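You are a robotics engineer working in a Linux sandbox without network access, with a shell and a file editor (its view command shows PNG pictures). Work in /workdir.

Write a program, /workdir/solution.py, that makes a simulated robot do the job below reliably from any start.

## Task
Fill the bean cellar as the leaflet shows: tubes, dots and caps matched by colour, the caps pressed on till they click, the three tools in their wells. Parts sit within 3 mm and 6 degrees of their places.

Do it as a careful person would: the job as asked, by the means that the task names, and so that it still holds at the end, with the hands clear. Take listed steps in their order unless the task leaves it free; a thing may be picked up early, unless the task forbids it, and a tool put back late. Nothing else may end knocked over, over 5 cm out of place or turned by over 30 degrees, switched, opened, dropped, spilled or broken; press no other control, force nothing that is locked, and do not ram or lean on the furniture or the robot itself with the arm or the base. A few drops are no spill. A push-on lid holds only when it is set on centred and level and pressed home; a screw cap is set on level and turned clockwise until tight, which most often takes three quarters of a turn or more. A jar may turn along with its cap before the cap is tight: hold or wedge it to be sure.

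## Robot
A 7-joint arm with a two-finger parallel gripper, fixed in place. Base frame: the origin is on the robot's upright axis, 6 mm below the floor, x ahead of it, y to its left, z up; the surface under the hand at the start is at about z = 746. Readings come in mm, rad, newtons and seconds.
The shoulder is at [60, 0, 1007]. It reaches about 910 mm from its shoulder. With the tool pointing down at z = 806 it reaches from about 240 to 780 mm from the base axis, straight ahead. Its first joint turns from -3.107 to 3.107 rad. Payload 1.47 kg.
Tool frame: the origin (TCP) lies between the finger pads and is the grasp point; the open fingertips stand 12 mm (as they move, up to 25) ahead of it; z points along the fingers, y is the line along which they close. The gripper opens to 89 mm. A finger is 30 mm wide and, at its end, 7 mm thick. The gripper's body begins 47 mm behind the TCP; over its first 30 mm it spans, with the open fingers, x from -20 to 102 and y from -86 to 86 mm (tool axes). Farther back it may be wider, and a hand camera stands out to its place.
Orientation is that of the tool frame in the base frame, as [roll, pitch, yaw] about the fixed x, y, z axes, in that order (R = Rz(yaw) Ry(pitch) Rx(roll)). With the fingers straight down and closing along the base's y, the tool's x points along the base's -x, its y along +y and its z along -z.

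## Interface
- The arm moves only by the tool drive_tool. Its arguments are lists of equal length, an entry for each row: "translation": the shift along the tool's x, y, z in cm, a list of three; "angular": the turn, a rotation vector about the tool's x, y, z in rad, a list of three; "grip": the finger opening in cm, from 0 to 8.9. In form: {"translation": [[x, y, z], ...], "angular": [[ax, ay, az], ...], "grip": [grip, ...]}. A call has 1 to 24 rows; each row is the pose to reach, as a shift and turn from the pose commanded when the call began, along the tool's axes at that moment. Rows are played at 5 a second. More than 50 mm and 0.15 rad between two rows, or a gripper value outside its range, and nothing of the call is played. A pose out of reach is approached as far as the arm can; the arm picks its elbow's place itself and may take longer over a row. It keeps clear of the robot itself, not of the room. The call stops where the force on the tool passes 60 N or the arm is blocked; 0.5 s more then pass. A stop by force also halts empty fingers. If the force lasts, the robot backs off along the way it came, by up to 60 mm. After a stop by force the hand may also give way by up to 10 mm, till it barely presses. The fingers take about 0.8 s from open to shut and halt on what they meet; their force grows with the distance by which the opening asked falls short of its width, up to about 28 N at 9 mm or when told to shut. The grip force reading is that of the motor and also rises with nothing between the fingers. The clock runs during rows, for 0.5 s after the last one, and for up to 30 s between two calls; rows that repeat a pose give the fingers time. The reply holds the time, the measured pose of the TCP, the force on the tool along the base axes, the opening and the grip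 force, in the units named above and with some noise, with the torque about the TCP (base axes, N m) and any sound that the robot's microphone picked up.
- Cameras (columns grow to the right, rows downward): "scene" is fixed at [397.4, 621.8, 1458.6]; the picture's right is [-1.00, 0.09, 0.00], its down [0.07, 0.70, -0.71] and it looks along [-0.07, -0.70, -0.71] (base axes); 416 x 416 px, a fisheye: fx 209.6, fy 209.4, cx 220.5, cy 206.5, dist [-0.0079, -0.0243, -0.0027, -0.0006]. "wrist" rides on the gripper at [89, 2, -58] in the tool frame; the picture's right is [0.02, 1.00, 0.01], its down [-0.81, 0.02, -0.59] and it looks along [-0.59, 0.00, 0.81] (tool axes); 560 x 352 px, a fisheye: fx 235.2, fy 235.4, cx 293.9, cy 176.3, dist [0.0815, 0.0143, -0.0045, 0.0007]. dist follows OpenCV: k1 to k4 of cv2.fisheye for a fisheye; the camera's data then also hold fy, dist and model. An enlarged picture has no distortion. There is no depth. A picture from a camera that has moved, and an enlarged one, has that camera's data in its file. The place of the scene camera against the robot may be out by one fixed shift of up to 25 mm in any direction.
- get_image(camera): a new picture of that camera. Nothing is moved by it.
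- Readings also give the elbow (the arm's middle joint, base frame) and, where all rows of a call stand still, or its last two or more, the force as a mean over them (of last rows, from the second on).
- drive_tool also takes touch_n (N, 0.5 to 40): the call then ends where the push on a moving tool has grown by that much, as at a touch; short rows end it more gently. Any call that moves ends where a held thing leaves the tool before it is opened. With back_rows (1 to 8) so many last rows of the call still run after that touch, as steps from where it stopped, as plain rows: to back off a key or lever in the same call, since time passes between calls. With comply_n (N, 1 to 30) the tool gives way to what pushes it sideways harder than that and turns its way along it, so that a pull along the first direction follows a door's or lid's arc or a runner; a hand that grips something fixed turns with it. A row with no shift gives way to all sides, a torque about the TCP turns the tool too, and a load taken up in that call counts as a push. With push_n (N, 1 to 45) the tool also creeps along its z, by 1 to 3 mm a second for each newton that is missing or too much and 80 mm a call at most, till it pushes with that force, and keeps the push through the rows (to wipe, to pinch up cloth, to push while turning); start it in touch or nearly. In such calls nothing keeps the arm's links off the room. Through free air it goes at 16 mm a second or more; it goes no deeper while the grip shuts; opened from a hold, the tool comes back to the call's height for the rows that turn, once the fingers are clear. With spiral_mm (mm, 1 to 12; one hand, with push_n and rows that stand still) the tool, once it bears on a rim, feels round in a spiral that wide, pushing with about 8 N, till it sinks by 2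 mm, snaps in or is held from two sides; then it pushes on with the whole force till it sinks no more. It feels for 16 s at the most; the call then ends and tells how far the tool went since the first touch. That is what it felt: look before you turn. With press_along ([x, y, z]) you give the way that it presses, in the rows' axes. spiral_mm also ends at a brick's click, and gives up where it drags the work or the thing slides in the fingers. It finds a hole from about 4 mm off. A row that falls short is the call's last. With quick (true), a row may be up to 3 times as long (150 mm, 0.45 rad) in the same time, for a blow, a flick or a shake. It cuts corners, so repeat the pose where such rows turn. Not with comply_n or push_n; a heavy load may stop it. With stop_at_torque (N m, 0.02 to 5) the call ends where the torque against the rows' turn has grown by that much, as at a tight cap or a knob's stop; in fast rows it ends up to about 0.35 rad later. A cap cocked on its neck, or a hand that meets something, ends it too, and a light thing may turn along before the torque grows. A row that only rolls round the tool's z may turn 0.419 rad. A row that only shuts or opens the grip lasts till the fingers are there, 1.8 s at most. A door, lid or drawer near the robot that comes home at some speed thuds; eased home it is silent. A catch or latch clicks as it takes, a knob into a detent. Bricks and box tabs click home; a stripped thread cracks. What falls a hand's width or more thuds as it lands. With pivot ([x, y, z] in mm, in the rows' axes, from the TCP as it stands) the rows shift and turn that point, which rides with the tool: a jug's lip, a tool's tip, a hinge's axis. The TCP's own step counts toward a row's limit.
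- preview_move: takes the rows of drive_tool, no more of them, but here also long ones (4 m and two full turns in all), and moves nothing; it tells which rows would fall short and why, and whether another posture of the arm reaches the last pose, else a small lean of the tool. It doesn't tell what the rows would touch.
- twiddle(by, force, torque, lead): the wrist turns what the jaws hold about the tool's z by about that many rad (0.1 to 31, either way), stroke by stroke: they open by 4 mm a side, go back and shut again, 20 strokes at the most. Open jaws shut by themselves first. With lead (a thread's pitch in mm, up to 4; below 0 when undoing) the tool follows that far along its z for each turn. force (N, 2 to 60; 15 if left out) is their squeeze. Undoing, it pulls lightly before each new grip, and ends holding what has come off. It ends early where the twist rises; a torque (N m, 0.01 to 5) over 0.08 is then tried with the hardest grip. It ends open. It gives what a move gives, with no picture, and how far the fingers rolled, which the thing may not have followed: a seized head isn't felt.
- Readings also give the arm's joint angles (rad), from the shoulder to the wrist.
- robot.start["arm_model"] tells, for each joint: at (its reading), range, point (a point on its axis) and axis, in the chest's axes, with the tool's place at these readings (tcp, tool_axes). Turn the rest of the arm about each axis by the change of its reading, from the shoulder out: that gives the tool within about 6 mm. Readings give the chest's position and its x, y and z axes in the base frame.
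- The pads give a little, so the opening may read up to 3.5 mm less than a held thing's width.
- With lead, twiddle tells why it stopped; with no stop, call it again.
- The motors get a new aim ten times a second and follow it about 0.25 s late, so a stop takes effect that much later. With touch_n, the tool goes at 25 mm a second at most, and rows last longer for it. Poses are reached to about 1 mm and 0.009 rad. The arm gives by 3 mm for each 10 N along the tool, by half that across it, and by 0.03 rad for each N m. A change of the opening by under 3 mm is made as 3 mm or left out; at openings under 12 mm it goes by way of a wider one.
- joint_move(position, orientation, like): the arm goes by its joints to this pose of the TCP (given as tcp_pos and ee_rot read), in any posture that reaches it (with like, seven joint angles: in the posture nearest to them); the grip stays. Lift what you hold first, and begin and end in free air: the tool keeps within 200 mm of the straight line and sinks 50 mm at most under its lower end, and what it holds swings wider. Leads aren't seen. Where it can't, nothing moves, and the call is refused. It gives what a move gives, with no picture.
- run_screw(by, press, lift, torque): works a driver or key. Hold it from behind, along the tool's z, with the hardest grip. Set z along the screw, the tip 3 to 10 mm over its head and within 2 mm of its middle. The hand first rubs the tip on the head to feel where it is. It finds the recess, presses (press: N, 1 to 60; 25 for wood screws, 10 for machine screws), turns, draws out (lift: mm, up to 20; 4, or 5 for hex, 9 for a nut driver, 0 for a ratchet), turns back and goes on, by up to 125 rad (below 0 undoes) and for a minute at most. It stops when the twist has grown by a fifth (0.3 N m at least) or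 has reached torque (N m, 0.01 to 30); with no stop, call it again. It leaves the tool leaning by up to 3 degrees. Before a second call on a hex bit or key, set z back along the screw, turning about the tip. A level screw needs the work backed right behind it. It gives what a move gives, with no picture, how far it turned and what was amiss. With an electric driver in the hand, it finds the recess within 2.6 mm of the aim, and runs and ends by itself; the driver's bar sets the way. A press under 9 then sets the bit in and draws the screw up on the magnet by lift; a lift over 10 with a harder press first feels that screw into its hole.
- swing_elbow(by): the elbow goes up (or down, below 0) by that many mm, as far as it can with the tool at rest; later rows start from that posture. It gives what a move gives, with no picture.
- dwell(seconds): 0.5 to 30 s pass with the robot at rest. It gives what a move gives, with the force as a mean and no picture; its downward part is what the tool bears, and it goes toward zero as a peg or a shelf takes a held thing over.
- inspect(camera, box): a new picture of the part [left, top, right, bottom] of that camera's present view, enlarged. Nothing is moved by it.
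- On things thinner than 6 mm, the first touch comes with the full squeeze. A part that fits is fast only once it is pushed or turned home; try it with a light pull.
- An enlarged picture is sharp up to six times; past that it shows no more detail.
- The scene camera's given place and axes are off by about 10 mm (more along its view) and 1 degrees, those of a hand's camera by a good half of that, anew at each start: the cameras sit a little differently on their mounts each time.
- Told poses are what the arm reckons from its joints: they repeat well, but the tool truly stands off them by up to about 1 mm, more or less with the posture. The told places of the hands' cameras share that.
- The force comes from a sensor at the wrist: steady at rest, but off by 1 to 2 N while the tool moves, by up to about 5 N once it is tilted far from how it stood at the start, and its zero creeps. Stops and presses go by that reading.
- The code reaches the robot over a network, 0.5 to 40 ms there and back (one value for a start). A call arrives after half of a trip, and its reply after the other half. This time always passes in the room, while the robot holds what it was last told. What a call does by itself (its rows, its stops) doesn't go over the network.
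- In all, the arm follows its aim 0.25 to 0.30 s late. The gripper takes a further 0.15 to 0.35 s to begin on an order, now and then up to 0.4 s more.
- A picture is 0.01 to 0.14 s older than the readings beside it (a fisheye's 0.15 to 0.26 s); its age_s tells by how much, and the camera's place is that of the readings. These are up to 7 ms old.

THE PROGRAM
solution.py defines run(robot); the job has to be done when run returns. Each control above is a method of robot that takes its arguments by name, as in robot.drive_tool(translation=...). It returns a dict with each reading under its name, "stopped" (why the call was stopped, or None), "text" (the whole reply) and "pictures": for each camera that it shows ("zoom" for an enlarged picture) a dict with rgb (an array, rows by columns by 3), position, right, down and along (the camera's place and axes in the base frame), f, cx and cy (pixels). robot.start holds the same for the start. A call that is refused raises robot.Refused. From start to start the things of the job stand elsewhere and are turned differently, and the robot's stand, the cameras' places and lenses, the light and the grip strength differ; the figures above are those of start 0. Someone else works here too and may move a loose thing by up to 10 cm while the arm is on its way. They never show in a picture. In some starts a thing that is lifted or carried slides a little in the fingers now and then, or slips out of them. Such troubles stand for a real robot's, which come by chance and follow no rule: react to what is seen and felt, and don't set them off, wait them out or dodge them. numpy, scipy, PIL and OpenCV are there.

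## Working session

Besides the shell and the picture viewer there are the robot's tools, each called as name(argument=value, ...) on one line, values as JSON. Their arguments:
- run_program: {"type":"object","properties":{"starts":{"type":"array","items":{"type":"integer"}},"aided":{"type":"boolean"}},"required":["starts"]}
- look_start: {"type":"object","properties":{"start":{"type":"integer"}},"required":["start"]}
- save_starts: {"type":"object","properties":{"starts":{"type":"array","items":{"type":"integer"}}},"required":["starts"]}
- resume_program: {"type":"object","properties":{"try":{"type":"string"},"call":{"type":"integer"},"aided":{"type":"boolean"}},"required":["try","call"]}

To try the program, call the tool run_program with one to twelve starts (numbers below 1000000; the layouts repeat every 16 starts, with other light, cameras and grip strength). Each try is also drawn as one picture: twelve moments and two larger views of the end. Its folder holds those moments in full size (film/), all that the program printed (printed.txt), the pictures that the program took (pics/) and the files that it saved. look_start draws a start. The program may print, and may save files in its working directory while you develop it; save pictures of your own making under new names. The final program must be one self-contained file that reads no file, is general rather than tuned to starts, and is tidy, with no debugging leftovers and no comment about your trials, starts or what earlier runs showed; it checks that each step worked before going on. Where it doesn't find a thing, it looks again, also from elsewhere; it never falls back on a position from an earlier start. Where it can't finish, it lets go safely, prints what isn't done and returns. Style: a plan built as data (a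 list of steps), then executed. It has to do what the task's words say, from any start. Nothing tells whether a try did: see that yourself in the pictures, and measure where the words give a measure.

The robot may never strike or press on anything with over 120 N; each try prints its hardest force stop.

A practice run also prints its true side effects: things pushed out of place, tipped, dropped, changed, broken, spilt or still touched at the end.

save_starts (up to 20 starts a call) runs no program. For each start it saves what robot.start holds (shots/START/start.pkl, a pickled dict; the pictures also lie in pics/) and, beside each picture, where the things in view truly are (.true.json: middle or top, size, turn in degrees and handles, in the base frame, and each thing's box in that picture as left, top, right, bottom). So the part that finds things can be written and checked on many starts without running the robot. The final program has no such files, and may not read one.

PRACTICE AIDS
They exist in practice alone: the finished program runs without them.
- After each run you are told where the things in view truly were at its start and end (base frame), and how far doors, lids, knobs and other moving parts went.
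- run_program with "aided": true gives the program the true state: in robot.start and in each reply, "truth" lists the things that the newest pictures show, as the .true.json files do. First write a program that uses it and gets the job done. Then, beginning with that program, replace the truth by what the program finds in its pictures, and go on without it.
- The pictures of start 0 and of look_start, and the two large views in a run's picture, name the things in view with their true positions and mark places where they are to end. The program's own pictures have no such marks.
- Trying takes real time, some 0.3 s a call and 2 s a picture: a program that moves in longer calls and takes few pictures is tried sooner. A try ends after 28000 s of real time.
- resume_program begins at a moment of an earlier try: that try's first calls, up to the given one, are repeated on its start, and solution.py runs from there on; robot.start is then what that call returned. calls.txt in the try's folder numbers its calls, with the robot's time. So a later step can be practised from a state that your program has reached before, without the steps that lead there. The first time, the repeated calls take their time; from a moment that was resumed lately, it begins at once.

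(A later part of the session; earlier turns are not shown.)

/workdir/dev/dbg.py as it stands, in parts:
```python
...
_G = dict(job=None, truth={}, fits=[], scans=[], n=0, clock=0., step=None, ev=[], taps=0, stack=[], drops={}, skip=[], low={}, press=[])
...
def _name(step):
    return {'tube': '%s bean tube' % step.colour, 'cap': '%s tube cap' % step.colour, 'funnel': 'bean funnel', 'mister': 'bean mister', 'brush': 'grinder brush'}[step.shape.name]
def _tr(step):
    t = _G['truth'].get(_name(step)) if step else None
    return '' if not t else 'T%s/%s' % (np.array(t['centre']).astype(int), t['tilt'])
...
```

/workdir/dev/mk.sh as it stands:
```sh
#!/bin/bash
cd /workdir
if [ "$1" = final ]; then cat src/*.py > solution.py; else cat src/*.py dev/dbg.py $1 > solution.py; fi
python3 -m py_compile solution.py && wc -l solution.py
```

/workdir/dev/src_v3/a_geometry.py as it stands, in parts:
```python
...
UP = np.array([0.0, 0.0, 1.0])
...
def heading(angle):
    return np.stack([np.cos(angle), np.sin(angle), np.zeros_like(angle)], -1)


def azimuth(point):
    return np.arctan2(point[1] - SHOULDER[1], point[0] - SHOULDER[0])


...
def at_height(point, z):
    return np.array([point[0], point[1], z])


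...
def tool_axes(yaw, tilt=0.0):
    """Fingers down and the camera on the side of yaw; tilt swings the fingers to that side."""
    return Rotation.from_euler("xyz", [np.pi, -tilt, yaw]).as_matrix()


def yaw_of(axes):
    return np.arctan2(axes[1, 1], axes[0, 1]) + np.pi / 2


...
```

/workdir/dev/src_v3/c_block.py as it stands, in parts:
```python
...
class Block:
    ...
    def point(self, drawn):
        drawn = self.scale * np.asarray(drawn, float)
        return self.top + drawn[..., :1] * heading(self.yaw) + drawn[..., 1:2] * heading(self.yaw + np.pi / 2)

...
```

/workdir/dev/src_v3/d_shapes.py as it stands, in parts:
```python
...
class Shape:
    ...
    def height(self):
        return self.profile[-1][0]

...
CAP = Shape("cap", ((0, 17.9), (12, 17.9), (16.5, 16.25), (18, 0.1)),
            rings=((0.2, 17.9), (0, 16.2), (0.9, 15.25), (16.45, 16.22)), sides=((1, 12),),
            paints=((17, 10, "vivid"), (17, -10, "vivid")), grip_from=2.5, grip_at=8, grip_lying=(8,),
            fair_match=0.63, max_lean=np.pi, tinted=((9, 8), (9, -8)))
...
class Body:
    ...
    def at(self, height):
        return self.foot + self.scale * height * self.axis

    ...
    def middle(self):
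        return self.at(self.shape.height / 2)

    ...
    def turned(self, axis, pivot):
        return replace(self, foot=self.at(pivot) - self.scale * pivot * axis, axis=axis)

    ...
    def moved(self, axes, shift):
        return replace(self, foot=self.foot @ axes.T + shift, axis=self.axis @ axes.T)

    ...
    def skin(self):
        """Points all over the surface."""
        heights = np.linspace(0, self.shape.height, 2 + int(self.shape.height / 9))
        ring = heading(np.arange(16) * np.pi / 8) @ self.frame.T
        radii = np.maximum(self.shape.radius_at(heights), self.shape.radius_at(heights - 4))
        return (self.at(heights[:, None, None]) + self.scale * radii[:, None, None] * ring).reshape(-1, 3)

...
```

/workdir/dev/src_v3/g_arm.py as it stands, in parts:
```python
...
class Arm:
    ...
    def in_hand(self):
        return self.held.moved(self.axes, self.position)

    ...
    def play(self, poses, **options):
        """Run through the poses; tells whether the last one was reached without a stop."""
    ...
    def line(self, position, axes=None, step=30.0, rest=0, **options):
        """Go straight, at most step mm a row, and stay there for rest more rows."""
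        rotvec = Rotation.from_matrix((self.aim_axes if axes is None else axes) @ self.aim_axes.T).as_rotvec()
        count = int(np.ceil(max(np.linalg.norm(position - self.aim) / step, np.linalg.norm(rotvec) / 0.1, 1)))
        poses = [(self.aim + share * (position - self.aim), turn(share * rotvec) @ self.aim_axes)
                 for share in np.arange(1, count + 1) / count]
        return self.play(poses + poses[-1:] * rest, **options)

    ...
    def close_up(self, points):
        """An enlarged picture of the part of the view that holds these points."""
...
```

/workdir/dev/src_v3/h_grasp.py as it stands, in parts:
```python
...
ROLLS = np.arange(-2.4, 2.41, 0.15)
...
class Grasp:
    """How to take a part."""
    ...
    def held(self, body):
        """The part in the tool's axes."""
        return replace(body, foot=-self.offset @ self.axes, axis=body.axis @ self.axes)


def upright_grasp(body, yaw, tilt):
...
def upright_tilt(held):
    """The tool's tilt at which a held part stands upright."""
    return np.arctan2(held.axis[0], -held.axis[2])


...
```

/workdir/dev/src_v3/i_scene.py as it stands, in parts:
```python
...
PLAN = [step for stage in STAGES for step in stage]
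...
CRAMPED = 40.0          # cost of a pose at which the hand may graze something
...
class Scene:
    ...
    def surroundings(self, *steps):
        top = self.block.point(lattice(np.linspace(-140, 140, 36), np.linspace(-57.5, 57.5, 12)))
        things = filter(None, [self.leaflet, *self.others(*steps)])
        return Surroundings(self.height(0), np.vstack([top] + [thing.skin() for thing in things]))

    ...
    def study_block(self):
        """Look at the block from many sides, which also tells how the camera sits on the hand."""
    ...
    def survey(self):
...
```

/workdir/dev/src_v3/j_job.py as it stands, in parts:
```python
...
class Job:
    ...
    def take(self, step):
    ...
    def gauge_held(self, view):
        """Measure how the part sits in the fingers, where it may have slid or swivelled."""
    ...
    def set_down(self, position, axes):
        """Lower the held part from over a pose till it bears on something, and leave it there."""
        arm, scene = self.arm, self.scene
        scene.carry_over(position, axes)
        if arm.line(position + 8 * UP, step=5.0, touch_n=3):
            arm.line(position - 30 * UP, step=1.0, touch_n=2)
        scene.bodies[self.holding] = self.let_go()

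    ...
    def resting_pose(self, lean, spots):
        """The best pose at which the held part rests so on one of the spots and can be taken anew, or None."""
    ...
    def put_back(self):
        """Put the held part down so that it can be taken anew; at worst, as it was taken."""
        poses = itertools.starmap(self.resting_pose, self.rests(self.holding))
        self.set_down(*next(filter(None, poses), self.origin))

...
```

```bash
cd /workdir && cat dev/exp5.py dev/capsets.py dev/drops.py; sed -n 60,140p dev/dbg.py | cut -c1-260
```

```text
def _true(arm, step):
    arm.robot.get_image(camera='wrist')
    return _G['truth'].get(_name(step))

def _work(self):
    sc, arm = self.scene, self.arm
    _G['job'] = self
    sc.study_block(); sc.survey()
    rng = arm.robot.rng
    tubes = [s for s in PLAN[:6] if sc.bodies[s].foot[2] > 0]
    mid = np.median([sc.bodies[s].foot for s in tubes], 0)
    caps = PLAN[6:12]
    # turn caps over on the empty block and leave them on their heads at home
    for step in caps[:4]:
        _G['step'] = step
        try:
            body = sc.bodies[step]; sur = sc.surroundings(step)
            gs = [Grasp(*upright_grasp(body, azimuth(body.foot) + r, 0.85), 50, abs(r)) for r in ROLLS]
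            g = min(gs, key=lambda g: g.cost + sur.cost(body.foot + g.offset, g.axes, 50))
            self.choose_grasp = lambda s: g
            self.take(step); del self.choose_grasp
            self.set_down(*self.resting_pose(1.7, [sc.block.point((x, 0)) for x in (-45, 45)]))
            t = _true(arm, step); print('flip', step, t and t['tilt'])
            if t and t['tilt'] > 170:
                sc.bodies[step] = replace(body, foot=np.array(t['centre']) + 9 * UP, axis=-UP)
                self.attempts[step] = 3; self.take(step); self.attempts[step] = 0
                self.set_down(*self.resting_pose(np.pi, [at_height(sc.homes[step], sc.height(16))]))
            self.tried[step].clear()
        except (Trouble, TypeError) as e:
            print('prep', e); self.__dict__.pop('choose_grasp', None)
            if arm.held: self.set_down(*self.origin)
    _ev('PREPARED')
    _rest(self)

def _rest(self):
    sc = self.scene
    _G['skip'] = [str(s) for s in PLAN[:10]]
    while step := self.next_step():
        self.attempts[step] += 1
        self.attempt(step, self.perform, step)
Job.work = _work
MAX_ATTEMPTS = 6
import glob,re,sys
for f in sorted(glob.glob('/workdir/runs/%s/trace.txt'%sys.argv[1])):
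    L=open(f).read().split('\n'); step=None; gs=''
    for i,l in enumerate(L):
        if 'PERFORM' in l: step=l.split('PERFORM ')[1]
        if step is None: continue
        if 'grasp [' in l:
            g=l.split('grasp ')[1]; gs=step; gi=i
            if 'cap' in gs: print(f.split('start')[1][:3],l.split()[0],gs,g,(re.findall(r'T\[.*',' '.join(L[i:i+6]))or[''])[0][:20])
        if 'TROUBLE' in l and 'cap' in gs and 'held like' not in l: print('      ',l)
        if 'SET_DOWN' in l and 'cap' in gs:
            rows=[]
            for x in L[i+1:i+20]:
                if 'TROUBLE' in x or 'SEEK' in x: break
                if ' t2 ' in x or ' t3 ' in x or rows:
                    m=re.search(r'F (\[.*?\]) w (\S+).*?(T\[.*)?$',x); 
                    if m: rows.append('%s'%(m.group(3)))
            print('       set',l.split()[0],' ; '.join(rows[-3:]))


# ======== random injected drops
class _Rand(dict):
    def get(s, k, d=0):
        if k not in s: s[k] = int(_G['rng'].random() < _P['cap' if 'cap' in k else 'tube' if 'tube' in k else 'tool'])
        return s[k]
_P = dict(cap=.35, tube=.35, tool=.6)
_G['drops'] = _Rand()
def _drop(s, kw):
    n = len(kw['grip']); k = int(s.rng.integers(0, n - 2)); g = kw['grip'][0]
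    T = (kw['translation'] + kw['translation'][-1:] * 4)[:k + 4]; A = (kw['angular'] + kw['angular'][-1:] * 4)[:k + 4]
    s.r.drive_tool(translation=T, angular=A, grip=[g] * k + [min(8.9, g + 2.5)] * 4); _G['n'] += 1
    _ev('DROP ' + str(_G['step']))
    return {**s.r.drive_tool(translation=[[0, 0, 0]] * 2, angular=[[0, 0, 0]] * 2, grip=[g] * 2), 'stopped': 'left'}
_Spy.drop = _drop
_init = _Spy.__init__
def _i(s, r): _init(s, r); s.rng = _G['rng'] = np.random.default_rng()
_Spy.__init__ = _i
_gone = set()
_seek0 = Scene.seek
def _seek(sc, step):
    try: return _seek0(sc, step)
    except Trouble as e:
        if 'not found' in str(e): _gone.add(step); print('GONE', step, _G['last'].get(_name(step), {}).get('centre'))
        raise
Scene.seek = _seek
def _remaining(j):
    for s in _rem(j):
        if s not in _gone and (j.attempts[s] >= 9 or _G.get('last', {}).get(_name(s), {}).get('centre', [0, 0, 800])[2] < 700) and not j.arm.held:
            _gone.add(s); t = _G['last'].get(_name(s), {}); print('GIVEUP', _G['n'], s, t.get('centre'), t.get('tilt'))
    return [s for s in _rem(j) if s not in _gone and not (s.shape is CAP and s.tube in _gone)]
Job.remaining = _remaining
_att = Job.attempt
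def _attempt(j, label, action, *a):
    import io, contextlib
    b = io.StringIO()
    with contextlib.redirect_stdout(b): r = _att(j, label, action, *a)
    for l in b.getvalue().splitlines():
        if 'slipped' not in l: print(_G['n'], l[:60])
    return r
Job.attempt = _attempt
            if name == 'perform': _G['step'] = a[1]
        if after is None and not quiet: _log(name.upper(), *[x for x in a[1:] if isinstance(x, Step)])
        _G['stack'].append(name)
        try: r = old(*a, **k)
        except Trouble as e:
            if not hasattr(e, 'seen'): e.seen = 1; _log('TROUBLE', name, e)
            raise
        finally: _G['stack'].pop()
        if after: after(r, *a)
        return r
    if owner is None: globals()[name] = new
    else: setattr(owner, name, new)
def _m(r, view, body, frame, nudges, spread, others=()):
    where = [s for s in _G['stack'] if s not in ('work', 'perform', 'take')][-1:] or ['']
    _G['fits'].append(dict(n=_G['n'], where=where[0], step=str(_G['step']), pic=_pic(view), fix=_G['job'].arm.fix, guess=_enc(body), fit=_enc(r[0]), share=r[1], others=[_enc(o) for o in others], truth=_G['truth']))
    _log('measure', where[0], body.shape.name, '%.2f' % r[1], 'd', (r[0].at(body.shape.grip_at) - body.at(body.shape.grip_at)) @ frame, 'ax', np.degrees((r[0].axis - body.axis) @ frame)[:2], 'mid', r[0].middle, '/%.0f' % np.degrees(r[0].lean), _tr(_G['step']))
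_hook(None, 'measure', _m)
_hook(None, 'calibrate', lambda r, *a: _log('calibrate', len(a[0]), r[0][:3], np.degrees(r[0][3:]), r[1], r[2]))
_hook(None, 'best_distinct', lambda r, scored, count, *a: count < 10 and _log('best', [('%.2f' % s, b.middle.round().astype(int).tolist(), round(np.degrees(b.lean))) for s, b in r], 'next %.2f' % max([s for s, b in scored if all(np.linalg.norm(b.middle - o.mid
_hook(Scene, 'scan', lambda r, sc, *a: _G['scans'].append(dict(n=_G['n'], step=str(_G['step']), pics=[_pic(l[0]) for l in r[0].layers], fix=sc.arm.fix, block=_enc(sc.block), known=[_enc(o) for o in sc.others()], hue=dict(sc.hues), truth=dict(_G.get('last', {})
for _n in ('study_block', 'survey', 'seek', 'refind_block', 'confirm'): _hook(Scene, _n)
for _n in ('go', 'verify'): _hook(Scene, _n, quiet=True)
_hook(Scene, 'viewpoints', lambda r, *a: _log('viewpoints', len(r)))
_hook(None, 'find_leaflet', lambda r, *a: (_log('leaflet', r), r or _ev('NO LEAFLET')))
for _n in ('perform', 'enter', 'press', 'set_down', 'lay_down', 'drag', 'look_over'): _hook(Job, _n)
for _n in ('work', 'take', 'reach_for', 'carry', 'hover', 'place', 'line_up'): _hook(Job, _n, quiet=True)
_rem = Job.remaining
Job.remaining = lambda j: [s for s in _rem(j) if not _G['skip'] or str(s) in _G['skip']]
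def _held(r, j, *a):
    h = j.arm.held; o = _G.get('held'); _G['held'] = (j.origin, h)
    _log('held', h.foot, '%.1f' % np.degrees(upright_tilt(h)), 'mid', j.arm.in_hand().middle, _tr(_G['step']))
    g = _G['fits'][-1]['guess']; d = np.linalg.norm(g[2] - j.arm.in_hand().foot)
    if d > 2.5: _ev('slid %.0f' % d)
_hook(Job, 'gauge_held', _held)
_ver = Scene.verify
def _verify(sc, step):
    old, _G['step'] = _G['step'], step
    try: return _ver(sc, step)
    finally: _G['step'] = old
Scene.verify = _verify
_hook(Scene, 'follow_block', lambda r, sc, *a: _log('block', r, sc.block.top, '%.2f' % np.degrees(sc.block.yaw)))
_hook(Job, 'depth', lambda r, j, s: (_G.update(taps=_G['taps'] + (r < 5.5)), _log('depth %.2f' % r, 'off', (j.arm.in_hand().foot - j.mouth(s))[:2] @ j.arm.axes[:2, :2])))
_hook(Job, 'choose_grasp', lambda r, j, s, *a: r and _log('grasp', np.degrees(Rotation.from_matrix(r.axes).as_euler('xyz')).round(), 'az %.0f' % np.degrees(azimuth(j.scene.bodies[s].foot)), 'open %.0f' % r.opening, 'room %.1f' % j.scene.surroundings(s).room(j.
_run = run
def run(robot):
    t0 = _time.time()
    try: _run(_Spy(robot))
    except Exception: _log(_tb.format_exc()); print('CRASH', _tb.format_exc()[-300:])
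    _pk.dump(_G['fits'], open('fits.pkl', 'wb')); _pk.dump(_G['scans'], open('scans.pkl', 'wb'))
    print('swings', _G.get('sw'), 'missed taps', _G['taps'], 'snaps', _G['press'], 'real %.0f cpu %.0f' % (_time.time() - t0, _time.process_time()), ' ; '.join(_G['ev'])[:600])
```

```bash
cd /workdir && rm -rf dev/src_v3 && cp -r src dev/src_v3 && sed -n 1,105p src/a_geometry.py && sed -n 75,178p src/d_shapes.py && sed -n 1,22p src/c_block.py
```

```text
"""Fill the bean cellar: six tubes, six caps and three tools, in the leaflet's order.

The hand camera is calibrated on the holes of the block, the parts are found in a
survey of the table, and each part is measured again just before it is taken, while
it is held and after it is set down.  Lengths are in mm, angles in rad, forces in N.
"""
import collections
import contextlib
import functools
import itertools
import re
from dataclasses import dataclass, field, replace

import cv2
import numpy as np
from scipy import ndimage
from scipy.optimize import least_squares, linear_sum_assignment
from scipy.spatial.distance import cdist
from scipy.spatial.transform import Rotation

# ---------------------------------------------------------------- geometry

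SHOULDER = np.array([60.0, 0.0, 1007.0])
UP = np.array([0.0, 0.0, 1.0])
ROUGH_TABLE_Z = 746.0


def wrap(angle):
    return (angle + np.pi) % (2 * np.pi) - np.pi


def unit(vector):
    return vector / np.maximum(np.linalg.norm(vector, axis=-1, keepdims=True), 1e-12)


def heading(angle):
    return np.stack([np.cos(angle), np.sin(angle), np.zeros_like(angle)], -1)


def azimuth(point):
    return np.arctan2(point[1] - SHOULDER[1], point[0] - SHOULDER[0])


def radius(point):
    return np.hypot(point[0] - SHOULDER[0], point[1] - SHOULDER[1])


def polar(angle, distance, z):
    return at_height(SHOULDER + distance * heading(angle), z)


def at_height(point, z):
    return np.array([point[0], point[1], z])


def turn(rotvec):
    return Rotation.from_rotvec(rotvec).as_matrix()


def angle_between(a, b):
    return np.arctan2(np.linalg.norm(np.cross(a, b)), a @ b)


def swing(a, b):
    """The least rotation that takes direction a to direction b."""
    return turn(unit(np.cross(a, b)) * angle_between(a, b))


def tool_axes(yaw, tilt=0.0):
    """Fingers down and the camera on the side of yaw; tilt swings the fingers to that side."""
    return Rotation.from_euler("xyz", [np.pi, -tilt, yaw]).as_matrix()


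def yaw_of(axes):
    return np.arctan2(axes[1, 1], axes[0, 1]) + np.pi / 2


def directions(spacing):
    """Unit vectors all round, about this angle apart."""
    leans = np.linspace(0, np.pi, round(np.pi / spacing) + 1)
    counts = np.maximum(np.rint(2 * np.pi * np.sin(leans) / spacing), 1)
    return cones(zip(leans, counts))


def cones(rings):
    """Unit vectors spread evenly round the vertical, for each (lean, count)."""
    return [np.sin(lean) * way + np.cos(lean) * UP
            for lean, count in rings for way in heading(np.arange(count) * 2 * np.pi / count)]


def lattice(*ticks):
    return np.stack(np.meshgrid(*ticks, indexing="ij"), -1).reshape(-1, len(ticks)).astype(float)


def ramp(value, low, high):
    return np.clip((value - low) / (high - low), 0, 1).astype(np.float32)


def peaks(score, spacing, count, floor):
    """(row, column) of the highest local maxima of a map."""
    rows, cols = np.nonzero((score == ndimage.maximum_filter(score, spacing)) & (score > floor))
    order = np.argsort(-score[rows, cols])[:count]
    return list(zip(rows[order], cols[order]))


        return angle_between(self.axis, UP)

    @property
    def slant(self):
        """How far it is from standing straight, on its foot or on its head."""
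        return min(self.lean, np.pi - self.lean)

    @property
    def frame(self):
        return swing(UP, unit(self.axis + 1e-6))

    @property
    def bottom(self):
        return self.skin()[:, 2].min()

    @property
    def top(self):
        return self.skin()[:, 2].max()

    def straight(self):
        return self.turned(np.sign(self.axis[2]) * UP, self.shape.height / 2)

    def turned(self, axis, pivot):
        return replace(self, foot=self.at(pivot) - self.scale * pivot * axis, axis=axis)

    def lookalikes(self):
        """The places that are easily taken for this one: end for end or, if it is squat, turned any way."""
        if self.shape.height < 1.5 * self.shape.width:
            return [self.turned(axis, self.shape.height / 2) for axis in directions(0.35)]
        pivot = np.mean([height for height, _ in self.shape.tinted] or self.shape.height / 2)
        axes = [self.frame @ axis for axis in cones([(0, 1), (0.2, 6), (np.pi - 0.2, 6), (np.pi, 1)])]
        return [self.turned(axis, pivot) for axis in axes if angle_between(axis, UP) <= self.shape.max_lean]

    def resting(self, ground, axis):
        """With its middle over points on the ground, and touching that ground."""
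        level = np.hypot(axis[0], axis[1])
        lift = max(size * level - height * axis[2] for height, size in self.shape.profile)
        shift = self.scale * at_height(-self.shape.height / 2 * axis, lift)
        return replace(self, foot=ground + shift, axis=axis)

    def moved(self, axes, shift):
        return replace(self, foot=self.foot @ axes.T + shift, axis=self.axis @ axes.T)

    def pick(self, index):
        return replace(self, foot=self.foot[index], axis=np.broadcast_to(self.axis, self.foot.shape)[index])

    def skin(self):
        """Points all over the surface."""
        heights = np.linspace(0, self.shape.height, 2 + int(self.shape.height / 9))
        ring = heading(np.arange(16) * np.pi / 8) @ self.frame.T
        radii = np.maximum(self.shape.radius_at(heights), self.shape.radius_at(heights - 4))
        return (self.at(heights[:, None, None]) + self.scale * radii[:, None, None] * ring).reshape(-1, 3)

    def hides(self, eye, points, margin):
        """Whether the body, grown by a margin, stands between the points and the eye."""
        local = (sight_lines(eye, points) - self.foot) / self.scale
        height = local @ self.axis
        off_axis = np.sqrt(np.maximum(np.sum(local ** 2, -1) - height ** 2, 0))
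        solid = self.shape.radius_at(np.clip(height, 0, self.shape.height)) + margin
        return np.any((off_axis < solid) & (height > -margin) & (height < self.shape.height + margin), 1)

    def facing(self, eye):
        """Per place: foot, axis, the ways towards and past the eye, and the eye's distance and height."""
        foot = np.atleast_2d(self.foot)[:, None]
        axis = np.broadcast_to(self.axis, foot[:, 0].shape)[:, None]
        height = np.sum((eye - foot) * axis, -1, keepdims=True)
        across = eye - foot - height * axis
        distance = np.linalg.norm(across, axis=-1, keepdims=True) + 1e-6
        return foot, axis, across / distance, np.cross(axis, across / distance), distance, height

    def outline(self, eye, spacing):
        """Points and tangents of the edges, per place, about spacing mm apart."""
        height, size, angle, side, slope = outline_table(self.shape, spacing)
        foot, axis, towards, past, distance, eye_height = self.facing(eye)
        height, size = self.scale * height, self.scale * size
        grazing = np.arccos(np.clip((size + slope * (eye_height - height)) / distance, -1, 1))
        angle = np.where(side == 0, angle, side * grazing)
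        out = np.cos(angle) * towards + np.sin(angle) * past
        return foot + height * axis + size * out, np.where(side == 0, np.cross(axis, out), axis + slope * out)

    def shown_outline(self, eye):
        points = self.outline(eye, 6.0)[0][0]
        return points[~self.hides(eye, points, -0.3)]

    def paint_points(self, eye, height, size):
        foot, axis, towards, past, _, _ = self.facing(eye)
        angle = np.array([-0.6, 0.0, 0.6])[:, None]
        return foot + self.scale * (height * axis + size * (np.cos(angle) * towards + np.sin(angle) * past))


@functools.lru_cache(maxsize=None)
def outline_table(shape, spacing):
    """Columns of height, radius, angle, flank (-1, 1, or 0 on a ring) and slope for an outline."""
    rows = []
    for height, size in shape.rings:
        count = max(8, int(2 * np.pi * size / spacing))
        rows += [(height, size, 2 * np.pi * i / count, 0, 0) for i in range(count)]
    for low, high in shape.sides:
        slope = (shape.radius_at(high) - shape.radius_at(low)) / (high - low)
        for height in np.linspace(low, high, max(2, int((high - low) / (1.5 * spacing)))):
            rows += [(height, shape.radius_at(height), 0, side, slope) for side in (-1, 1)]
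    return np.array(rows).T[..., None]


# ---------------------------------------------------------------- the block

# Drawing of the block's top at scale 1, as (x, y, radius); the scale is measured.
BLOCK_SIZE = np.array([280.0, 115.0, 40.0])
HOLES = np.array([[-112.5 + 45 * i, 28.0, 15.6] for i in range(6)])
WELLS = np.array([[-85.0, -30.0, 10.1], [0.0, -30.0, 11.5], [85.0, -30.0, 7.5]])
DOTS = np.array([[x, 3.0, 5.0] for x in HOLES[:, 0]])
MARKS = np.vstack([HOLES, WELLS, DOTS])
OPENINGS = tuple(range(9))
DOT_MARKS = tuple(range(9, 15))


@dataclass(frozen=True)
class Block:
    top: np.ndarray
    yaw: float
    scale: float

    def point(self, drawn):
        drawn = self.scale * np.asarray(drawn, float)
        return self.top + drawn[..., :1] * heading(self.yaw) + drawn[..., 1:2] * heading(self.yaw + np.pi / 2)
```

```bash
cd /workdir && cat > dev/exp7.py <<'E'

def _true(arm, step):
    arm.robot.get_image(camera='wrist')
    return _G['truth'].get(_name(step))

def _roll(self, step, force, drag):
    arm = self.arm
    position, axes = self.origin
    pivot, lay = arm.held.at(CAP.height / 3), arm.held.moved(axes, position)
    centre = at_height(lay.middle, lay.bottom + arm.width / 2)
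    yaw = yaw_of(axes)
    leans = [tool_axes(yaw, tilt) for tilt in np.linspace(-0.42, 0.95, 14)]
    poses = [(centre - a @ pivot - drag * (1 - i / 13) * heading(yaw), a) for i, a in enumerate(leans)]
    cost = self.scene.surroundings().cost(*poses[0], arm.width)
    out = ['F%d d%d cost %.0f' % (force, drag, cost)]
    if cost < CRAMPED:
        arm.play([(p + 20 * UP, a) for p, a in poses[::-1]])
        arm.line(poses[0][0] - 5 * UP, step=1.5, touch_n=4); out.append('touch dz %.1f %s' % (arm.position[2] - poses[0][0][2], _tr(step)))
        arm.play(poses[:1] * 3 + poses, push_n=force, press_along=(-UP @ arm.aim_axes).tolist()); out.append('rolled F%s %s' % (arm.force.round(), _tr(step)))
        arm.held = arm.held.turned(-heading(yaw) @ arm.axes, CAP.height / 3)
        arm.line(arm.aim + 25 * UP, step=7.0); out.append('up %s exp %s' % (_tr(step), arm.in_hand().middle.round()))
        self.gauge_held(arm.close_up(arm.in_hand().skin())); out.append('gauged %s/%.0f ut %.2f' % (arm.in_hand().middle.round(), np.degrees(arm.in_hand().lean), upright_tilt(arm.held)))
    print(_G['n'], *out)

def _work(self):
    sc, arm = self.scene, self.arm
    _G['job'] = self
    sc.study_block(); sc.survey()
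    caps = PLAN[6:12]
    for k, step in enumerate(caps[:4]):
        _G['step'] = step
        try:
            body = sc.bodies[step]; sur = sc.surroundings(step)
            gs = [Grasp(*upright_grasp(body, azimuth(body.foot) + r, 0.85), 50, abs(r)) for r in ROLLS]
            g = min(gs, key=lambda g: g.cost + sur.cost(body.foot + g.offset, g.axes, 50))
            self.choose_grasp = lambda s: g
            self.take(step); del self.choose_grasp
            self.set_down(*self.resting_pose(1.7, [sc.block.point((x, -32)) for x in (-42, 42)]))
            t = _true(arm, step)
            if not (t and t['tilt'] > 170): print('flip', step, t and t['tilt']); continue
            sc.bodies[step] = replace(body, foot=np.array(t['centre']) + 9 * UP, axis=-UP)
            self.attempts[step] = 3; self.tried[step].clear(); self.take(step)
            spots = [at_height(sc.block.point((x, -140)), sc.height(0)) for x in (-40, 0, 40)] if k < 3 else [at_height(sc.homes[step], sc.height(16))]
            self.set_down(*self.resting_pose(np.pi, spots))
            self.tried[step].clear(); self.take(step)
            print('taken ut %.2f' % upright_tilt(arm.held), end=' ')
            _roll(self, step, *((22, 0), (14, 0), (18, 15), (22, 0))[k])
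            self.put_back(); print('  left', _tr(step))
        except (Trouble, TypeError) as e:
            print('prep', e); self.__dict__.pop('choose_grasp', None)
            if arm.held: self.set_down(*self.origin)
Job.work = _work
Job.remaining = lambda j: []
E
dev/mk.sh dev/exp7.py
```

```text
2079 solution.py
```

run_program(starts=[161,162,167,169], aided=true)

```text
start 161: the program ran to its end; ended at 229 s after 117 calls; force stops 0; side effects: none; picture: runs/035_start161/film.png
truly, at the start (base frame, mm): bean cellar block middle [482.0, 363.0, 761.0], turned 48.0 degrees; red bean tube middle [662.0, 164.0, 790.0], turned -11.0 degrees; orange bean tube middle [216.0, 691.0, 785.0], turned 48.0 degrees; yellow bean tube middle [612.0, 205.0, 790.0], turned -35.0 degrees; green bean tube middle [617.0, 110.0, 790.0], turned -131.0 degrees; blue bean tube middle [567.0, 152.0, 790.0], turned 113.0 degrees; purple bean tube middle [667.0, 68.0, 790.0], turned 166.0 degrees; bean funnel middle [221.0, 497.0, 776.0], turned 140.0 degrees; grinder brush middle [685.0, 269.0, 788.0], turned 90.0 degrees; red tube cap middle [308.0, 561.0, 766.0], turned -7.0 degrees; orange tube cap middle [295.0, 640.0, 766.0], turned 6.0 degrees; yellow tube cap middle [251.0, 591.0, 766.0], turned 77.0 degrees; green tube cap middle [325.0, 511.0, 766.0], turned 142.0 degrees; blue tube cap middle [373.0, 540.0, 766.0], turned 84.0 degrees; purple tube cap middle [347.0, 611.0, 766.0], turned -147.0 degrees
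truly, at the end (base frame, mm): bean cellar block middle [482.0, 363.0, 761.0], turned 48.0 degrees; red bean tube middle [662.0, 164.0, 790.0], turned -11.0 degrees; orange bean tube middle [216.0, 691.0, 785.0], turned 48.0 degrees; yellow bean tube middle [612.0, 205.0, 790.0], turned -35.0 degrees; green bean tube middle [617.0, 110.0, 790.0], turned -131.0 degrees; blue bean tube middle [567.0, 152.0, 790.0], turned 113.0 degrees; purple bean tube middle [667.0, 68.0, 790.0], turned 166.0 degrees; bean funnel middle [221.0, 497.0, 776.0], turned 140.0 degrees; bean mister middle [761.0, 204.0, 783.0], turned 9.0 degrees; grinder brush middle [685.0, 269.0, 788.0], turned 90.0 degrees; red tube cap middle [308.0, 564.0, 766.0], turned -7.0 degrees; orange tube cap middle [453.0, 328.0, 790.0], turned 91.0 degrees; yellow tube cap middle [251.0, 591.0, 766.0], turned 77.0 degrees; green tube cap middle [326.0, 510.0, 766.0], turned -55.0 degrees; blue tube cap middle [373.0, 540.0, 766.0], turned 84.0 degrees; purple tube cap middle [347.0, 611.0, 766.0], turned -147.0 degrees
prep the fingers did not close on it
flip orange cap None
prep something was in the way
prep it is no longer where it was
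The bean cellar is filled.
swings 3 missed taps 0 snaps [] real 302 cpu 21 1:jm ; 63:out of reach, approached as far as the arm can: ro ; 68:stopped in row 3: the arm was blocked (arm near th ; 71:out of reach, approached as far as the arm can: ro ; 82:out of reach, approached as far as the arm can: ro ; 109:jm

start 162: the program ran to its end; ended at 433 s after 213 calls; force stops 0; side effects: none; picture: runs/035_start162/film.png
truly, at the start (base frame, mm): bean cellar block middle [396.0, 279.0, 753.0], turned 55.0 degrees; red bean tube middle [344.0, 499.0, 781.0], turned -87.0 degrees; orange bean tube middle [205.0, 532.0, 781.0], turned -157.0 degrees; yellow bean tube middle [252.0, 490.0, 781.0], turned -28.0 degrees; green bean tube middle [297.0, 541.0, 781.0], turned -177.0 degrees; blue bean tube middle [299.0, 449.0, 781.0], turned -133.0 degrees; purple bean tube middle [250.0, 583.0, 781.0], turned -40.0 degrees; bean funnel middle [720.0, 125.0, 767.0], turned 74.0 degrees; grinder brush middle [227.0, 390.0, 779.0], turned 43.0 degrees; red tube cap middle [613.0, -14.0, 757.0], turned 77.0 degrees; orange tube cap middle [650.0, 51.0, 757.0], turned -61.0 degrees; yellow tube cap middle [623.0, 91.0, 757.0], turned -24.0 degrees; green tube cap middle [652.0, -42.0, 757.0], turned 80.0 degrees; blue tube cap middle [585.0, 40.0, 757.0], turned -24.0 degrees; purple tube cap middle [690.0, 14.0, 757.0], turned 32.0 degrees; tube cap board middle [675.0, 68.0, 741.0], turned -38.0 degrees
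truly, at the end (base frame, mm): bean cellar block middle [396.0, 279.0, 753.0], turned 55.0 degrees; red bean tube middle [344.0, 499.0, 781.0], turned -87.0 degrees; orange bean tube middle [205.0, 532.0, 781.0], turned -157.0 degrees; yellow bean tube middle [252.0, 490.0, 781.0], turned -28.0 degrees; green bean tube middle [297.0, 541.0, 781.0], turned -177.0 degrees; blue bean tube middle [299.0, 449.0, 781.0], turned -133.0 degrees; purple bean tube middle [250.0, 583.0, 781.0], turned -40.0 degrees; bean funnel middle [720.0, 125.0, 767.0], turned 74.0 degrees; bean mister middle [161.0, 581.0, 769.0], turned -146.0 degrees; grinder brush middle [227.0, 390.0, 779.0], turned 43.0 degrees; red tube cap middle [612.0, -14.0, 757.0], turned -105.0 degrees; orange tube cap middle [633.0, 58.0, 757.0], turned 125.0 degrees; yellow tube cap middle [484.0, 288.0, 750.0], turned -136.0 degrees; green tube cap middle [375.0, 248.0, 781.0], turned -162.0 degrees; blue tube cap middle [585.0, 40.0, 757.0], turned -24.0 degrees; purple tube cap middle [690.0, 14.0, 757.0], turned 32.0 degrees
taken ut -2.19 98 F22 d0 cost 0 touch dz 1.3 T[527 232 751]/101 rolled F[ -9. -12.  36.] T[532 238 751]/87 up T[533 240 757]/87 exp [531. 238. 760.] gauged [533. 240. 756.]/87 ut -0.55
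  left T[612 -14 757]/0
taken ut -2.20 159 F14 d0 cost 0 touch dz 0.9 T[528 233 751]/102 rolled F[-4. -4. 11.] T[531 237 742]/180 up T[531 238 762]/180 exp [530. 236. 765.] gauged [530. 236. 764.]/68 ut -0.23
  left T[633  58 757]/180
flip yellow cap 90
prep it is no longer where it was
The bean cellar is filled.
swings 3 missed taps 0 snaps [] real 620 cpu 33 2:jm ; 37:out of reach, approached as far as the arm can: ro ; 48:out of reach, approached as far as the arm can: ro ; 67:stopped in row 10: the arm was blocked ; 68:out of reach, approached as far as the arm can: ro ; 69:REFUSED joint_move ; 69:REFUSED joint_move ; 69:REFUSED joint_move ; 69:REFUSED joint_move ; 69:FLIP ; 70:REFUSED joint_move ; 78:FLIP ; 79:jm ; 80:jm ; 81:jm ; 84:jm ; 98:slid 4 ; 107:out of reach, approached as far as the arm can: ro ; 145:jm ; 159:slid 4

start 167: the program ran to its end; ended at 209 s after 108 calls; force stops 0; side effects: none; picture: runs/035_start167/film.png
truly, at the start (base frame, mm): bean cellar block middle [478.0, 323.0, 761.0], turned -58.0 degrees; red bean tube middle [620.0, 35.0, 789.0], turned -172.0 degrees; orange bean tube middle [551.0, 137.0, 789.0], turned -172.0 degrees; yellow bean tube middle [190.0, 635.0, 784.0], turned -128.0 degrees; green bean tube middle [586.0, 86.0, 789.0], turned -14.0 degrees; blue bean tube middle [675.0, 72.0, 789.0], turned 53.0 degrees; purple bean tube middle [641.0, 123.0, 789.0], turned -37.0 degrees; bean funnel middle [266.0, 517.0, 775.0], turned -3.0 degrees; bean mister middle [484.0, 75.0, 782.0], turned -61.0 degrees; grinder brush middle [537.0, -4.0, 787.0], turned -40.0 degrees; red tube cap middle [199.0, 439.0, 766.0], turned 146.0 degrees; orange tube cap middle [227.0, 344.0, 766.0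], turned 178.0 degrees; green tube cap middle [239.0, 404.0, 766.0], turned 134.0 degrees; purple tube cap middle [188.0, 393.0, 766.0], turned 15.0 degrees; bean tube board middle [570.0, 75.0, 750.0], turned -56.0 degrees; bean cellar leaflet middle [649.0, 513.0, 875.0], turned -55.0 degrees
truly, at the end (base frame, mm): bean cellar block middle [478.0, 323.0, 761.0], turned -58.0 degrees; red bean tube middle [620.0, 35.0, 789.0], turned -172.0 degrees; orange bean tube middle [551.0, 137.0, 789.0], turned -172.0 degrees; yellow bean tube middle [190.0, 635.0, 784.0], turned -128.0 degrees; green bean tube middle [586.0, 86.0, 789.0], turned -14.0 degrees; blue bean tube middle [675.0, 72.0, 789.0], turned 53.0 degrees; purple bean tube middle [641.0, 123.0, 789.0], turned -37.0 degrees; bean funnel middle [266.0, 517.0, 775.0], turned -3.0 degrees; bean mister middle [484.0, 75.0, 782.0], turned -61.0 degrees; grinder brush middle [537.0, -4.0, 787.0], turned -40.0 degrees; red tube cap middle [384.0, 345.0, 758.0], turned -87.0 degrees; orange tube cap middle [226.0, 345.0, 766.0], turned 178.0 degrees; yellow tube cap middle [135.0, 437.0, 766.0], turned -44.0 degrees; green tube cap middle [425.0, 262.0, 751.0], turned -90.0 degrees; blue tube cap middle [138.0, 484.0, 766.0], turned -164.0 degrees; purple tube cap middle [188.0, 393.0, 766.0], turned 15.0 degrees
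flip red cap 121
prep the fingers did not close on it
prep the fingers did not close on it
prep it is no longer where it was
The bean cellar is filled.
swings 6 missed taps 0 snaps [] real 275 cpu 19 2:jm ; 17:out of reach, approached as far as the arm can: ro ; 28:out of reach, approached as far as the arm can: ro ; 39:out of reach, approached as far as the arm can: ro ; 66:stopped in row 2: the held thing left the tool ; 69:out of reach, approached as far as the arm can: ro ; 77:stopped in row 2: the held thing left the tool ; 90:out of reach, approached as far as the arm can: ro ; 99:out of reach, approached as far as the arm can: ro

start 169: the program ran to its end; ended at 304 s after 155 calls; force stops 0; side effects: none; picture: runs/035_start169/film.png
truly, at the start (base frame, mm): bean cellar block middle [406.0, 279.0, 755.0], turned -43.0 degrees; red bean tube middle [597.0, 181.0, 785.0], turned 172.0 degrees; orange bean tube middle [647.0, 135.0, 785.0], turned -115.0 degrees; yellow bean tube middle [647.0, 234.0, 785.0], turned 124.0 degrees; green bean tube middle [382.0, 484.0, 780.0], turned 51.0 degrees; blue bean tube middle [696.0, 188.0, 785.0], turned 55.0 degrees; purple bean tube middle [696.0, 89.0, 785.0], turned -13.0 degrees; bean funnel middle [229.0, 555.0, 770.0], turned -174.0 degrees; bean mister middle [542.0, 98.0, 778.0], turned -3.0 degrees; grinder brush middle [617.0, 28.0, 783.0], turned 169.0 degrees; red tube cap middle [218.0, 432.0, 760.0], turned 147.0 degrees; orange tube cap middle [133.0, 521.0, 760.0], turned -125.0 degrees; yellow tube cap middle [123.0, 424.0, 760.0], turned 28.0 degrees; green tube cap middle [150.0, 375.0, 760.0], turned 0.0 degrees; blue tube cap middle [80.0, 476.0, 760.0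], turned -101.0 degrees; purple tube cap middle [162.0, 466.0, 760.0], turned 78.0 degrees
truly, at the end (base frame, mm): bean cellar block middle [406.0, 279.0, 755.0], turned -43.0 degrees; red bean tube middle [597.0, 181.0, 785.0], turned 172.0 degrees; orange bean tube middle [647.0, 135.0, 785.0], turned -115.0 degrees; yellow bean tube middle [647.0, 234.0, 785.0], turned 124.0 degrees; green bean tube middle [382.0, 484.0, 780.0], turned 51.0 degrees; blue bean tube middle [696.0, 188.0, 785.0], turned 55.0 degrees; purple bean tube middle [696.0, 89.0, 785.0], turned -13.0 degrees; bean funnel middle [229.0, 555.0, 770.0], turned -174.0 degrees; bean mister middle [542.0, 98.0, 778.0], turned -3.0 degrees; grinder brush middle [617.0, 28.0, 783.0], turned 169.0 degrees; red tube cap middle [218.0, 432.0, 760.0], turned 147.0 degrees; orange tube cap middle [381.0, 248.0, 785.0], turned -110.0 degrees; yellow tube cap middle [123.0, 424.0, 760.0], turned 28.0 degrees; green tube cap middle [150.0, 375.0, 760.0], turned -86.0 degrees; blue tube cap middle [80.0, 476.0, 760.0], turned -101.0 degrees; purple tube cap middle [162.0, 466.0, 760.0], turned 78.0 degrees
prep it has shifted
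taken ut -2.19 95 F14 d0 cost inf
  left T[381 248 785]/180
prep it is no longer where it was
prep it is no longer where it was
The bean cellar is filled.
swings 1 missed taps 0 snaps [] real 420 cpu 28 2:jm ; 37:out of reach, approached as far as the arm can: ro ; 57:REFUSED joint_move ; 57:jm ; 58:jm ; 59:jm ; 61:REFUSED joint_move
```

```bash
cd /workdir && cat dev/tr.sh; for s in 161 162 167 169; do echo == $s; grep -E "grasp \[|TROUBLE" runs/035_start$s/trace.txt | cut -c1-130; done; dev/tr.sh 035_start167 56 68 170
```

```text
#!/bin/bash
awk -F'[][ ]' -v a=$2 -v b=$3 '{ if ($2>=a && $2<=b) print }' /workdir/runs/$1/trace.txt | cut -c1-${4:-180}
== 161
[44 84s] TROUBLE take the fingers did not close on it
[68 131s] TROUBLE reach_for something was in the way
[88 170s] grasp [180. -54.  49.] az 41 open 50 room 4.5
[106 208s] grasp [-180.  -54.   80.] az 62 open 50 room 10.0
[116 226s] TROUBLE reach_for it is no longer where it was
== 162
[54 100s] grasp [180. -54.  27.] az 36 open 49 room 4.5
[75 149s] grasp [-180.  -54.   61.] az 27 open 49 room 15.6
[124 254s] grasp [180. -54.  27.] az 36 open 49 room 4.6
[142 291s] grasp [180. -54.  61.] az 27 open 49 room 15.7
[199 415s] grasp [180. -54.  73.] az 38 open 49 room 5.2
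[207 430s] TROUBLE reach_for it is no longer where it was
== 167
[67 126s] TROUBLE take the fingers did not close on it
[78 144s] TROUBLE take the fingers did not close on it
[97 185s] grasp [180. -54.  36.] az 36 open 48 room 6.2
[107 206s] TROUBLE reach_for it is no longer where it was
== 169
[44 79s] TROUBLE reach_for it has shifted
[67 127s] grasp [180. -54.  63.] az 29 open 51 room 4.8
[85 166s] grasp [-180.  -55.   95.] az 35 open 51 room 16.3
[108 212s] TROUBLE reach_for it is no longer where it was
[127 250s] grasp [180. -54.  63.] az 28 open 51 room 4.5
[144 288s] grasp [180. -54. 120.] az 77 open 51 room 14.8
[152 301s] TROUBLE reach_for it is no longer where it was
[57 107s]    d 3 [405.2 340.7 971.5] F [0 0 0] w 43.7 J [-0.2 -0.4 -1.2  0.8 -1.3] 
[58 108s]    d 1 [405.4 341.  971.8] F [0 0 0] w 49.6 J [-0.2 -0.4 -1.2  0.8 -1.3] 
[59 113s]    d 22 [230.9 330.  972. ] F [0 0 0] w 49.6 J [-0.8 -0.7  0.5  0.5 -1.4] 
[60 115s]    d 5 [230.7 330.9 890.4] F [0 0 0] w 49.6 J [-0.7 -1.   0.7  0.3 -1.7] 
[61 115s] measure reach_for cap 0.66 d [ 0.9 -1.2  8.4] ax [-0.  -0.1] mid [227.4 343.  774.9] /0 T[227 344 766]/0
[62 119s]    d 16 t5 [231.5 329.  821.4] F [0 0 0] w 49.6 J [-0.8 -1.5  0.7 -0.  -2. ] T[227 344 766]/0
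[63 119s] measure reach_for cap 0.95 d [-1.3  0.5  3.7] ax [ 0. -0.] mid [226.1 343.5 778.6] /0 T[227 344 766]/0
[64 122s]    d 7 t5 [230.5 329.7 799.6] F [0 0 0] w 49.6 J [-0.9 -1.6  0.7 -0.1 -2. ] T[227 344 766]/0
[65 122s] measure reach_for cap 0.95 d [ 0.2 -0.1 -2.5] ax [-0.   0.1] mid [226.3 343.4 776.2] /0 T[227 344 766]/0
[66 124s]    d 2 [230.3 330.  799.6] F [0 0 0] w 23.9 J [-0.9 -1.6  0.7 -0.1 -2. ] stopped in row 2: the held thing left the tool T[226 345 766]/0
[67 126s]    d 2 [230.3 330.  799.7] F [0 0 0] w 49.9 J [-0.9 -1.6  0.7 -0.1 -2. ] T[226 345 766]/0
[67 126s] TROUBLE take the fingers did not close on it
[68 127s]    d 6 [230.8 329.3 972.1] F [0 0 0] w 49.9 J [-0.8 -0.7  0.5  0.5 -1.4] 
```

```bash
cd /workdir && dev/tr.sh 035_start162 62 99 175 | grep -v measure | cut -c1-175
```

```text
[62 116s]    d 8 t5 [464.1 294.2 800.6] F [ 0 -1  0] w 48.3 J [ 0.3  0.2 -2.8  0.5  2.9] T[472 298 781]/180
[64 118s]    d 2 [464.2 294.1 800.7] F [ 0 -1  0] w 34.7 J [ 0.2  0.2 -2.8  0.5  2.9] T[472 298 781]/180
[65 120s]    d 3 [464.1 293.7 820.8] F [ 0 -1 -1] w 34.7 J [ 0.2  0.2 -2.8  0.5  2.9] T[472 298 801]/180
[65 120s] SET_DOWN
[66 121s]    d 3 [464.2 293.6 894.2] F [ 0 -1  0] w 34.7 J [-0.   0.2 -2.7  0.2  2.8] T[472 298 874]/180
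[67 126s]    d 10 [479.1 280.6 894. ] F [ 0 -1  0] w 34.7 J [ 0.   0.2 -3.1  0.2  3.1] stopped in row 10: the arm was blocked T[487 285 874]/180
[68 128s]    d 4 [478.8 281.2 903.2] F [ 0 -1 -1] w 34.7 J [ 0.   0.2 -3.1  0.2  3.1] out of reach, approached as far as the arm can: row 1 (row 1: joint 5, 7 at its end (1 is
[69 128s] joint_move REFUSED it found no way there; nothing moved
[69 128s] joint_move REFUSED it found no way there; nothing moved
[69 128s] joint_move REFUSED it found no way there; nothing moved
[69 128s] joint_move REFUSED it found no way there; nothing moved
[69 133s]    d 13 [ 540.9  288.4 1069. ] F [0 0 0] w 34.7 J [-0.9  1.8 -2.  -1.6  2.7] T[ 537  286 1048]/143
[70 133s] joint_move REFUSED it found no way there; nothing moved
[70 136s]    d 13 [524.7 226.6 894.3] F [ 0 -1  0] w 34.7 J [-0.6  2.2 -1.3 -1.2  0.7] T[529 234 874]/180
[71 141s]    d 24 t3 [525.7 226.7 774.6] F [ 0 -1  0] w 34.7 J [-1.   2.4 -1.  -1.3  0.5] T[530 234 754]/180
[72 142s]    d 1 t3 [525.6 226.9 770.5] F [ 0 -1  0] w 34.7 J [-1.   2.4 -1.  -1.3  0.5] T[530 235 750]/180
[73 145s]    d 24 t2 [525.2 226.5 762.2] F [ 0 -1  1] w 34.7 J [-1.   2.4 -0.9 -1.3  0.5] stopped in row 11: TOUCH T[530 234 742]/180
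[74 146s]    d 2 [525.1 226.4 762.2] F [ 0 -1  0] w 44.5 J [-1.   2.4 -0.9 -1.3  0.5] T[530 234 742]/180
[75 149s]    d 11 [524.8 226.4 892.7] F [ 0 -1  0] w 44.5 J [-0.6  2.2 -1.3 -1.2  0.7] T[530 234 742]/180
[75 149s] grasp [-180.  -54.   61.] az 27 open 49 room 15.6
[76 151s]    d 3 [524.4 226.4 962.8] F [ 0 -1  0] w 44.5 J [-0.4  2.1 -1.5 -1.1  0.9] T[530 234 742]/180
[77 152s]    d 1 [524.7 226.5 963.6] F [ 0 -1  0] w 48.3 J [-0.4  2.1 -1.5 -1.1  0.9] T[530 234 742]/180
[78 153s]    d 2 [ 524.5  226.  1013.1] F [ 0 -1  0] w 48.3 J [-0.3  2.  -1.6 -1.1  1.1] T[530 234 742]/180
[79 154s]    j 0 [ 542.   229.8 1104.2] F [ 0 -1 -1] w 48.3 J [-0.3  1.9 -1.6 -1.1  1.1] T[530 234 742]/180
[80 156s]    j 0 [ 546.4  221.2 1197.8] F [ 0 -1  0] w 48.3 J [-0.2  1.9 -1.6 -1.1  1.1] T[530 234 742]/180
[81 156s]    j 0 [ 536.6  200.  1292.7] F [ 0 -2  0] w 48.3 J [ 0.   1.8 -1.6 -1.1  1.1] T[530 234 742]/180
[82 163s]    d 24 [ 507.6  336.1 1069.3] F [ 0 -1  0] w 48.3 J [ 0.   2.8  0.  -0.7 -0. ] T[530 234 742]/180
[83 164s]    d 2 [ 507.7  336.  1069.3] F [ 0 -1  0] w 48.3 J [ 0.   2.8  0.  -0.7 -0. ] T[530 234 742]/180
[84 168s]    j 0 [ 491.5  209.3 1068.7] F [0 0 0] w 48.3 J [-0.   1.5  0.   1.4 -0.6] T[530 234 742]/180
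[85 171s]    d 13 [525.6 226.1 963.1] F [ 0 -1  0] w 48.3 J [-0.1  0.8  1.5  0.7 -2. ] T[530 234 742]/180
[86 172s]    d 5 [524.3 226.3 880.1] F [ 0 -1  0] w 48.3 J [ 0.1  0.8  1.7  0.5 -2.3] T[530 234 742]/180
[88 178s]    d 21 t5 [525.1 226.8 788. ] F [ 0 -1  0] w 48.3 J [ 0.5  0.7  2.   0.4 -2.8] T[530 234 742]/180
[90 181s]    d 8 t5 [525.  226.6 762.5] F [ 0 -1  0] w 48.3 J [ 0.6  0.6  2.   0.5 -2.9] T[530 234 742]/180
[92 183s]    d 2 [524.7 226.7 761.6] F [ 0 -1  0] w 34.7 J [ 0.6  0.6  2.   0.5 -2.9] T[529 235 742]/180
[93 184s]    d 3 [525.  226.2 781.9] F [ 0 -1  0] w 34.7 J [ 0.5  0.7  2.   0.4 -2.8] T[529 234 762]/180
[94 188s]    d 14 [535.3 247.8 782.6] F [ 0  0 -1] w 34.7 J [ 0.7 -0.2 -0.1  1.3 -0.5] T[527 232 770]/101
[95 192s]    d 17 t4 [535.8 247.5 763.8] F [0 0 0] w 34.7 J [ 0.8 -0.2 -0.1  1.2 -0.5] stopped in row 16: TOUCH T[527 232 751]/101
[96 196s]    d 17 p22 [527.7 230.5 769.8] F [ -9 -12  36] w 34.3 J [ 1.2  1.2  0.3 -0.4 -1.8] T[532 238 751]/87
[97 197s]    d 4 [528.4 232.7 776.4] F [ 0 -1  0] w 34.3 J [ 1.2  1.2  0.4 -0.4 -1.7] T[533 240 757]/87
[98 197s] held [-7.   0.2 26. ] -31.7 mid [532.6 240.2 756.2] T[533 240 757]/87
[98 197s] SET_DOWN
[99 199s]    d 4 [530.1 233.1 897.2] F [ 0 -1 -1] w 34.3 J [ 0.8  1.5  0.5 -0.1 -1.5] T[534 240 878]/87
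```

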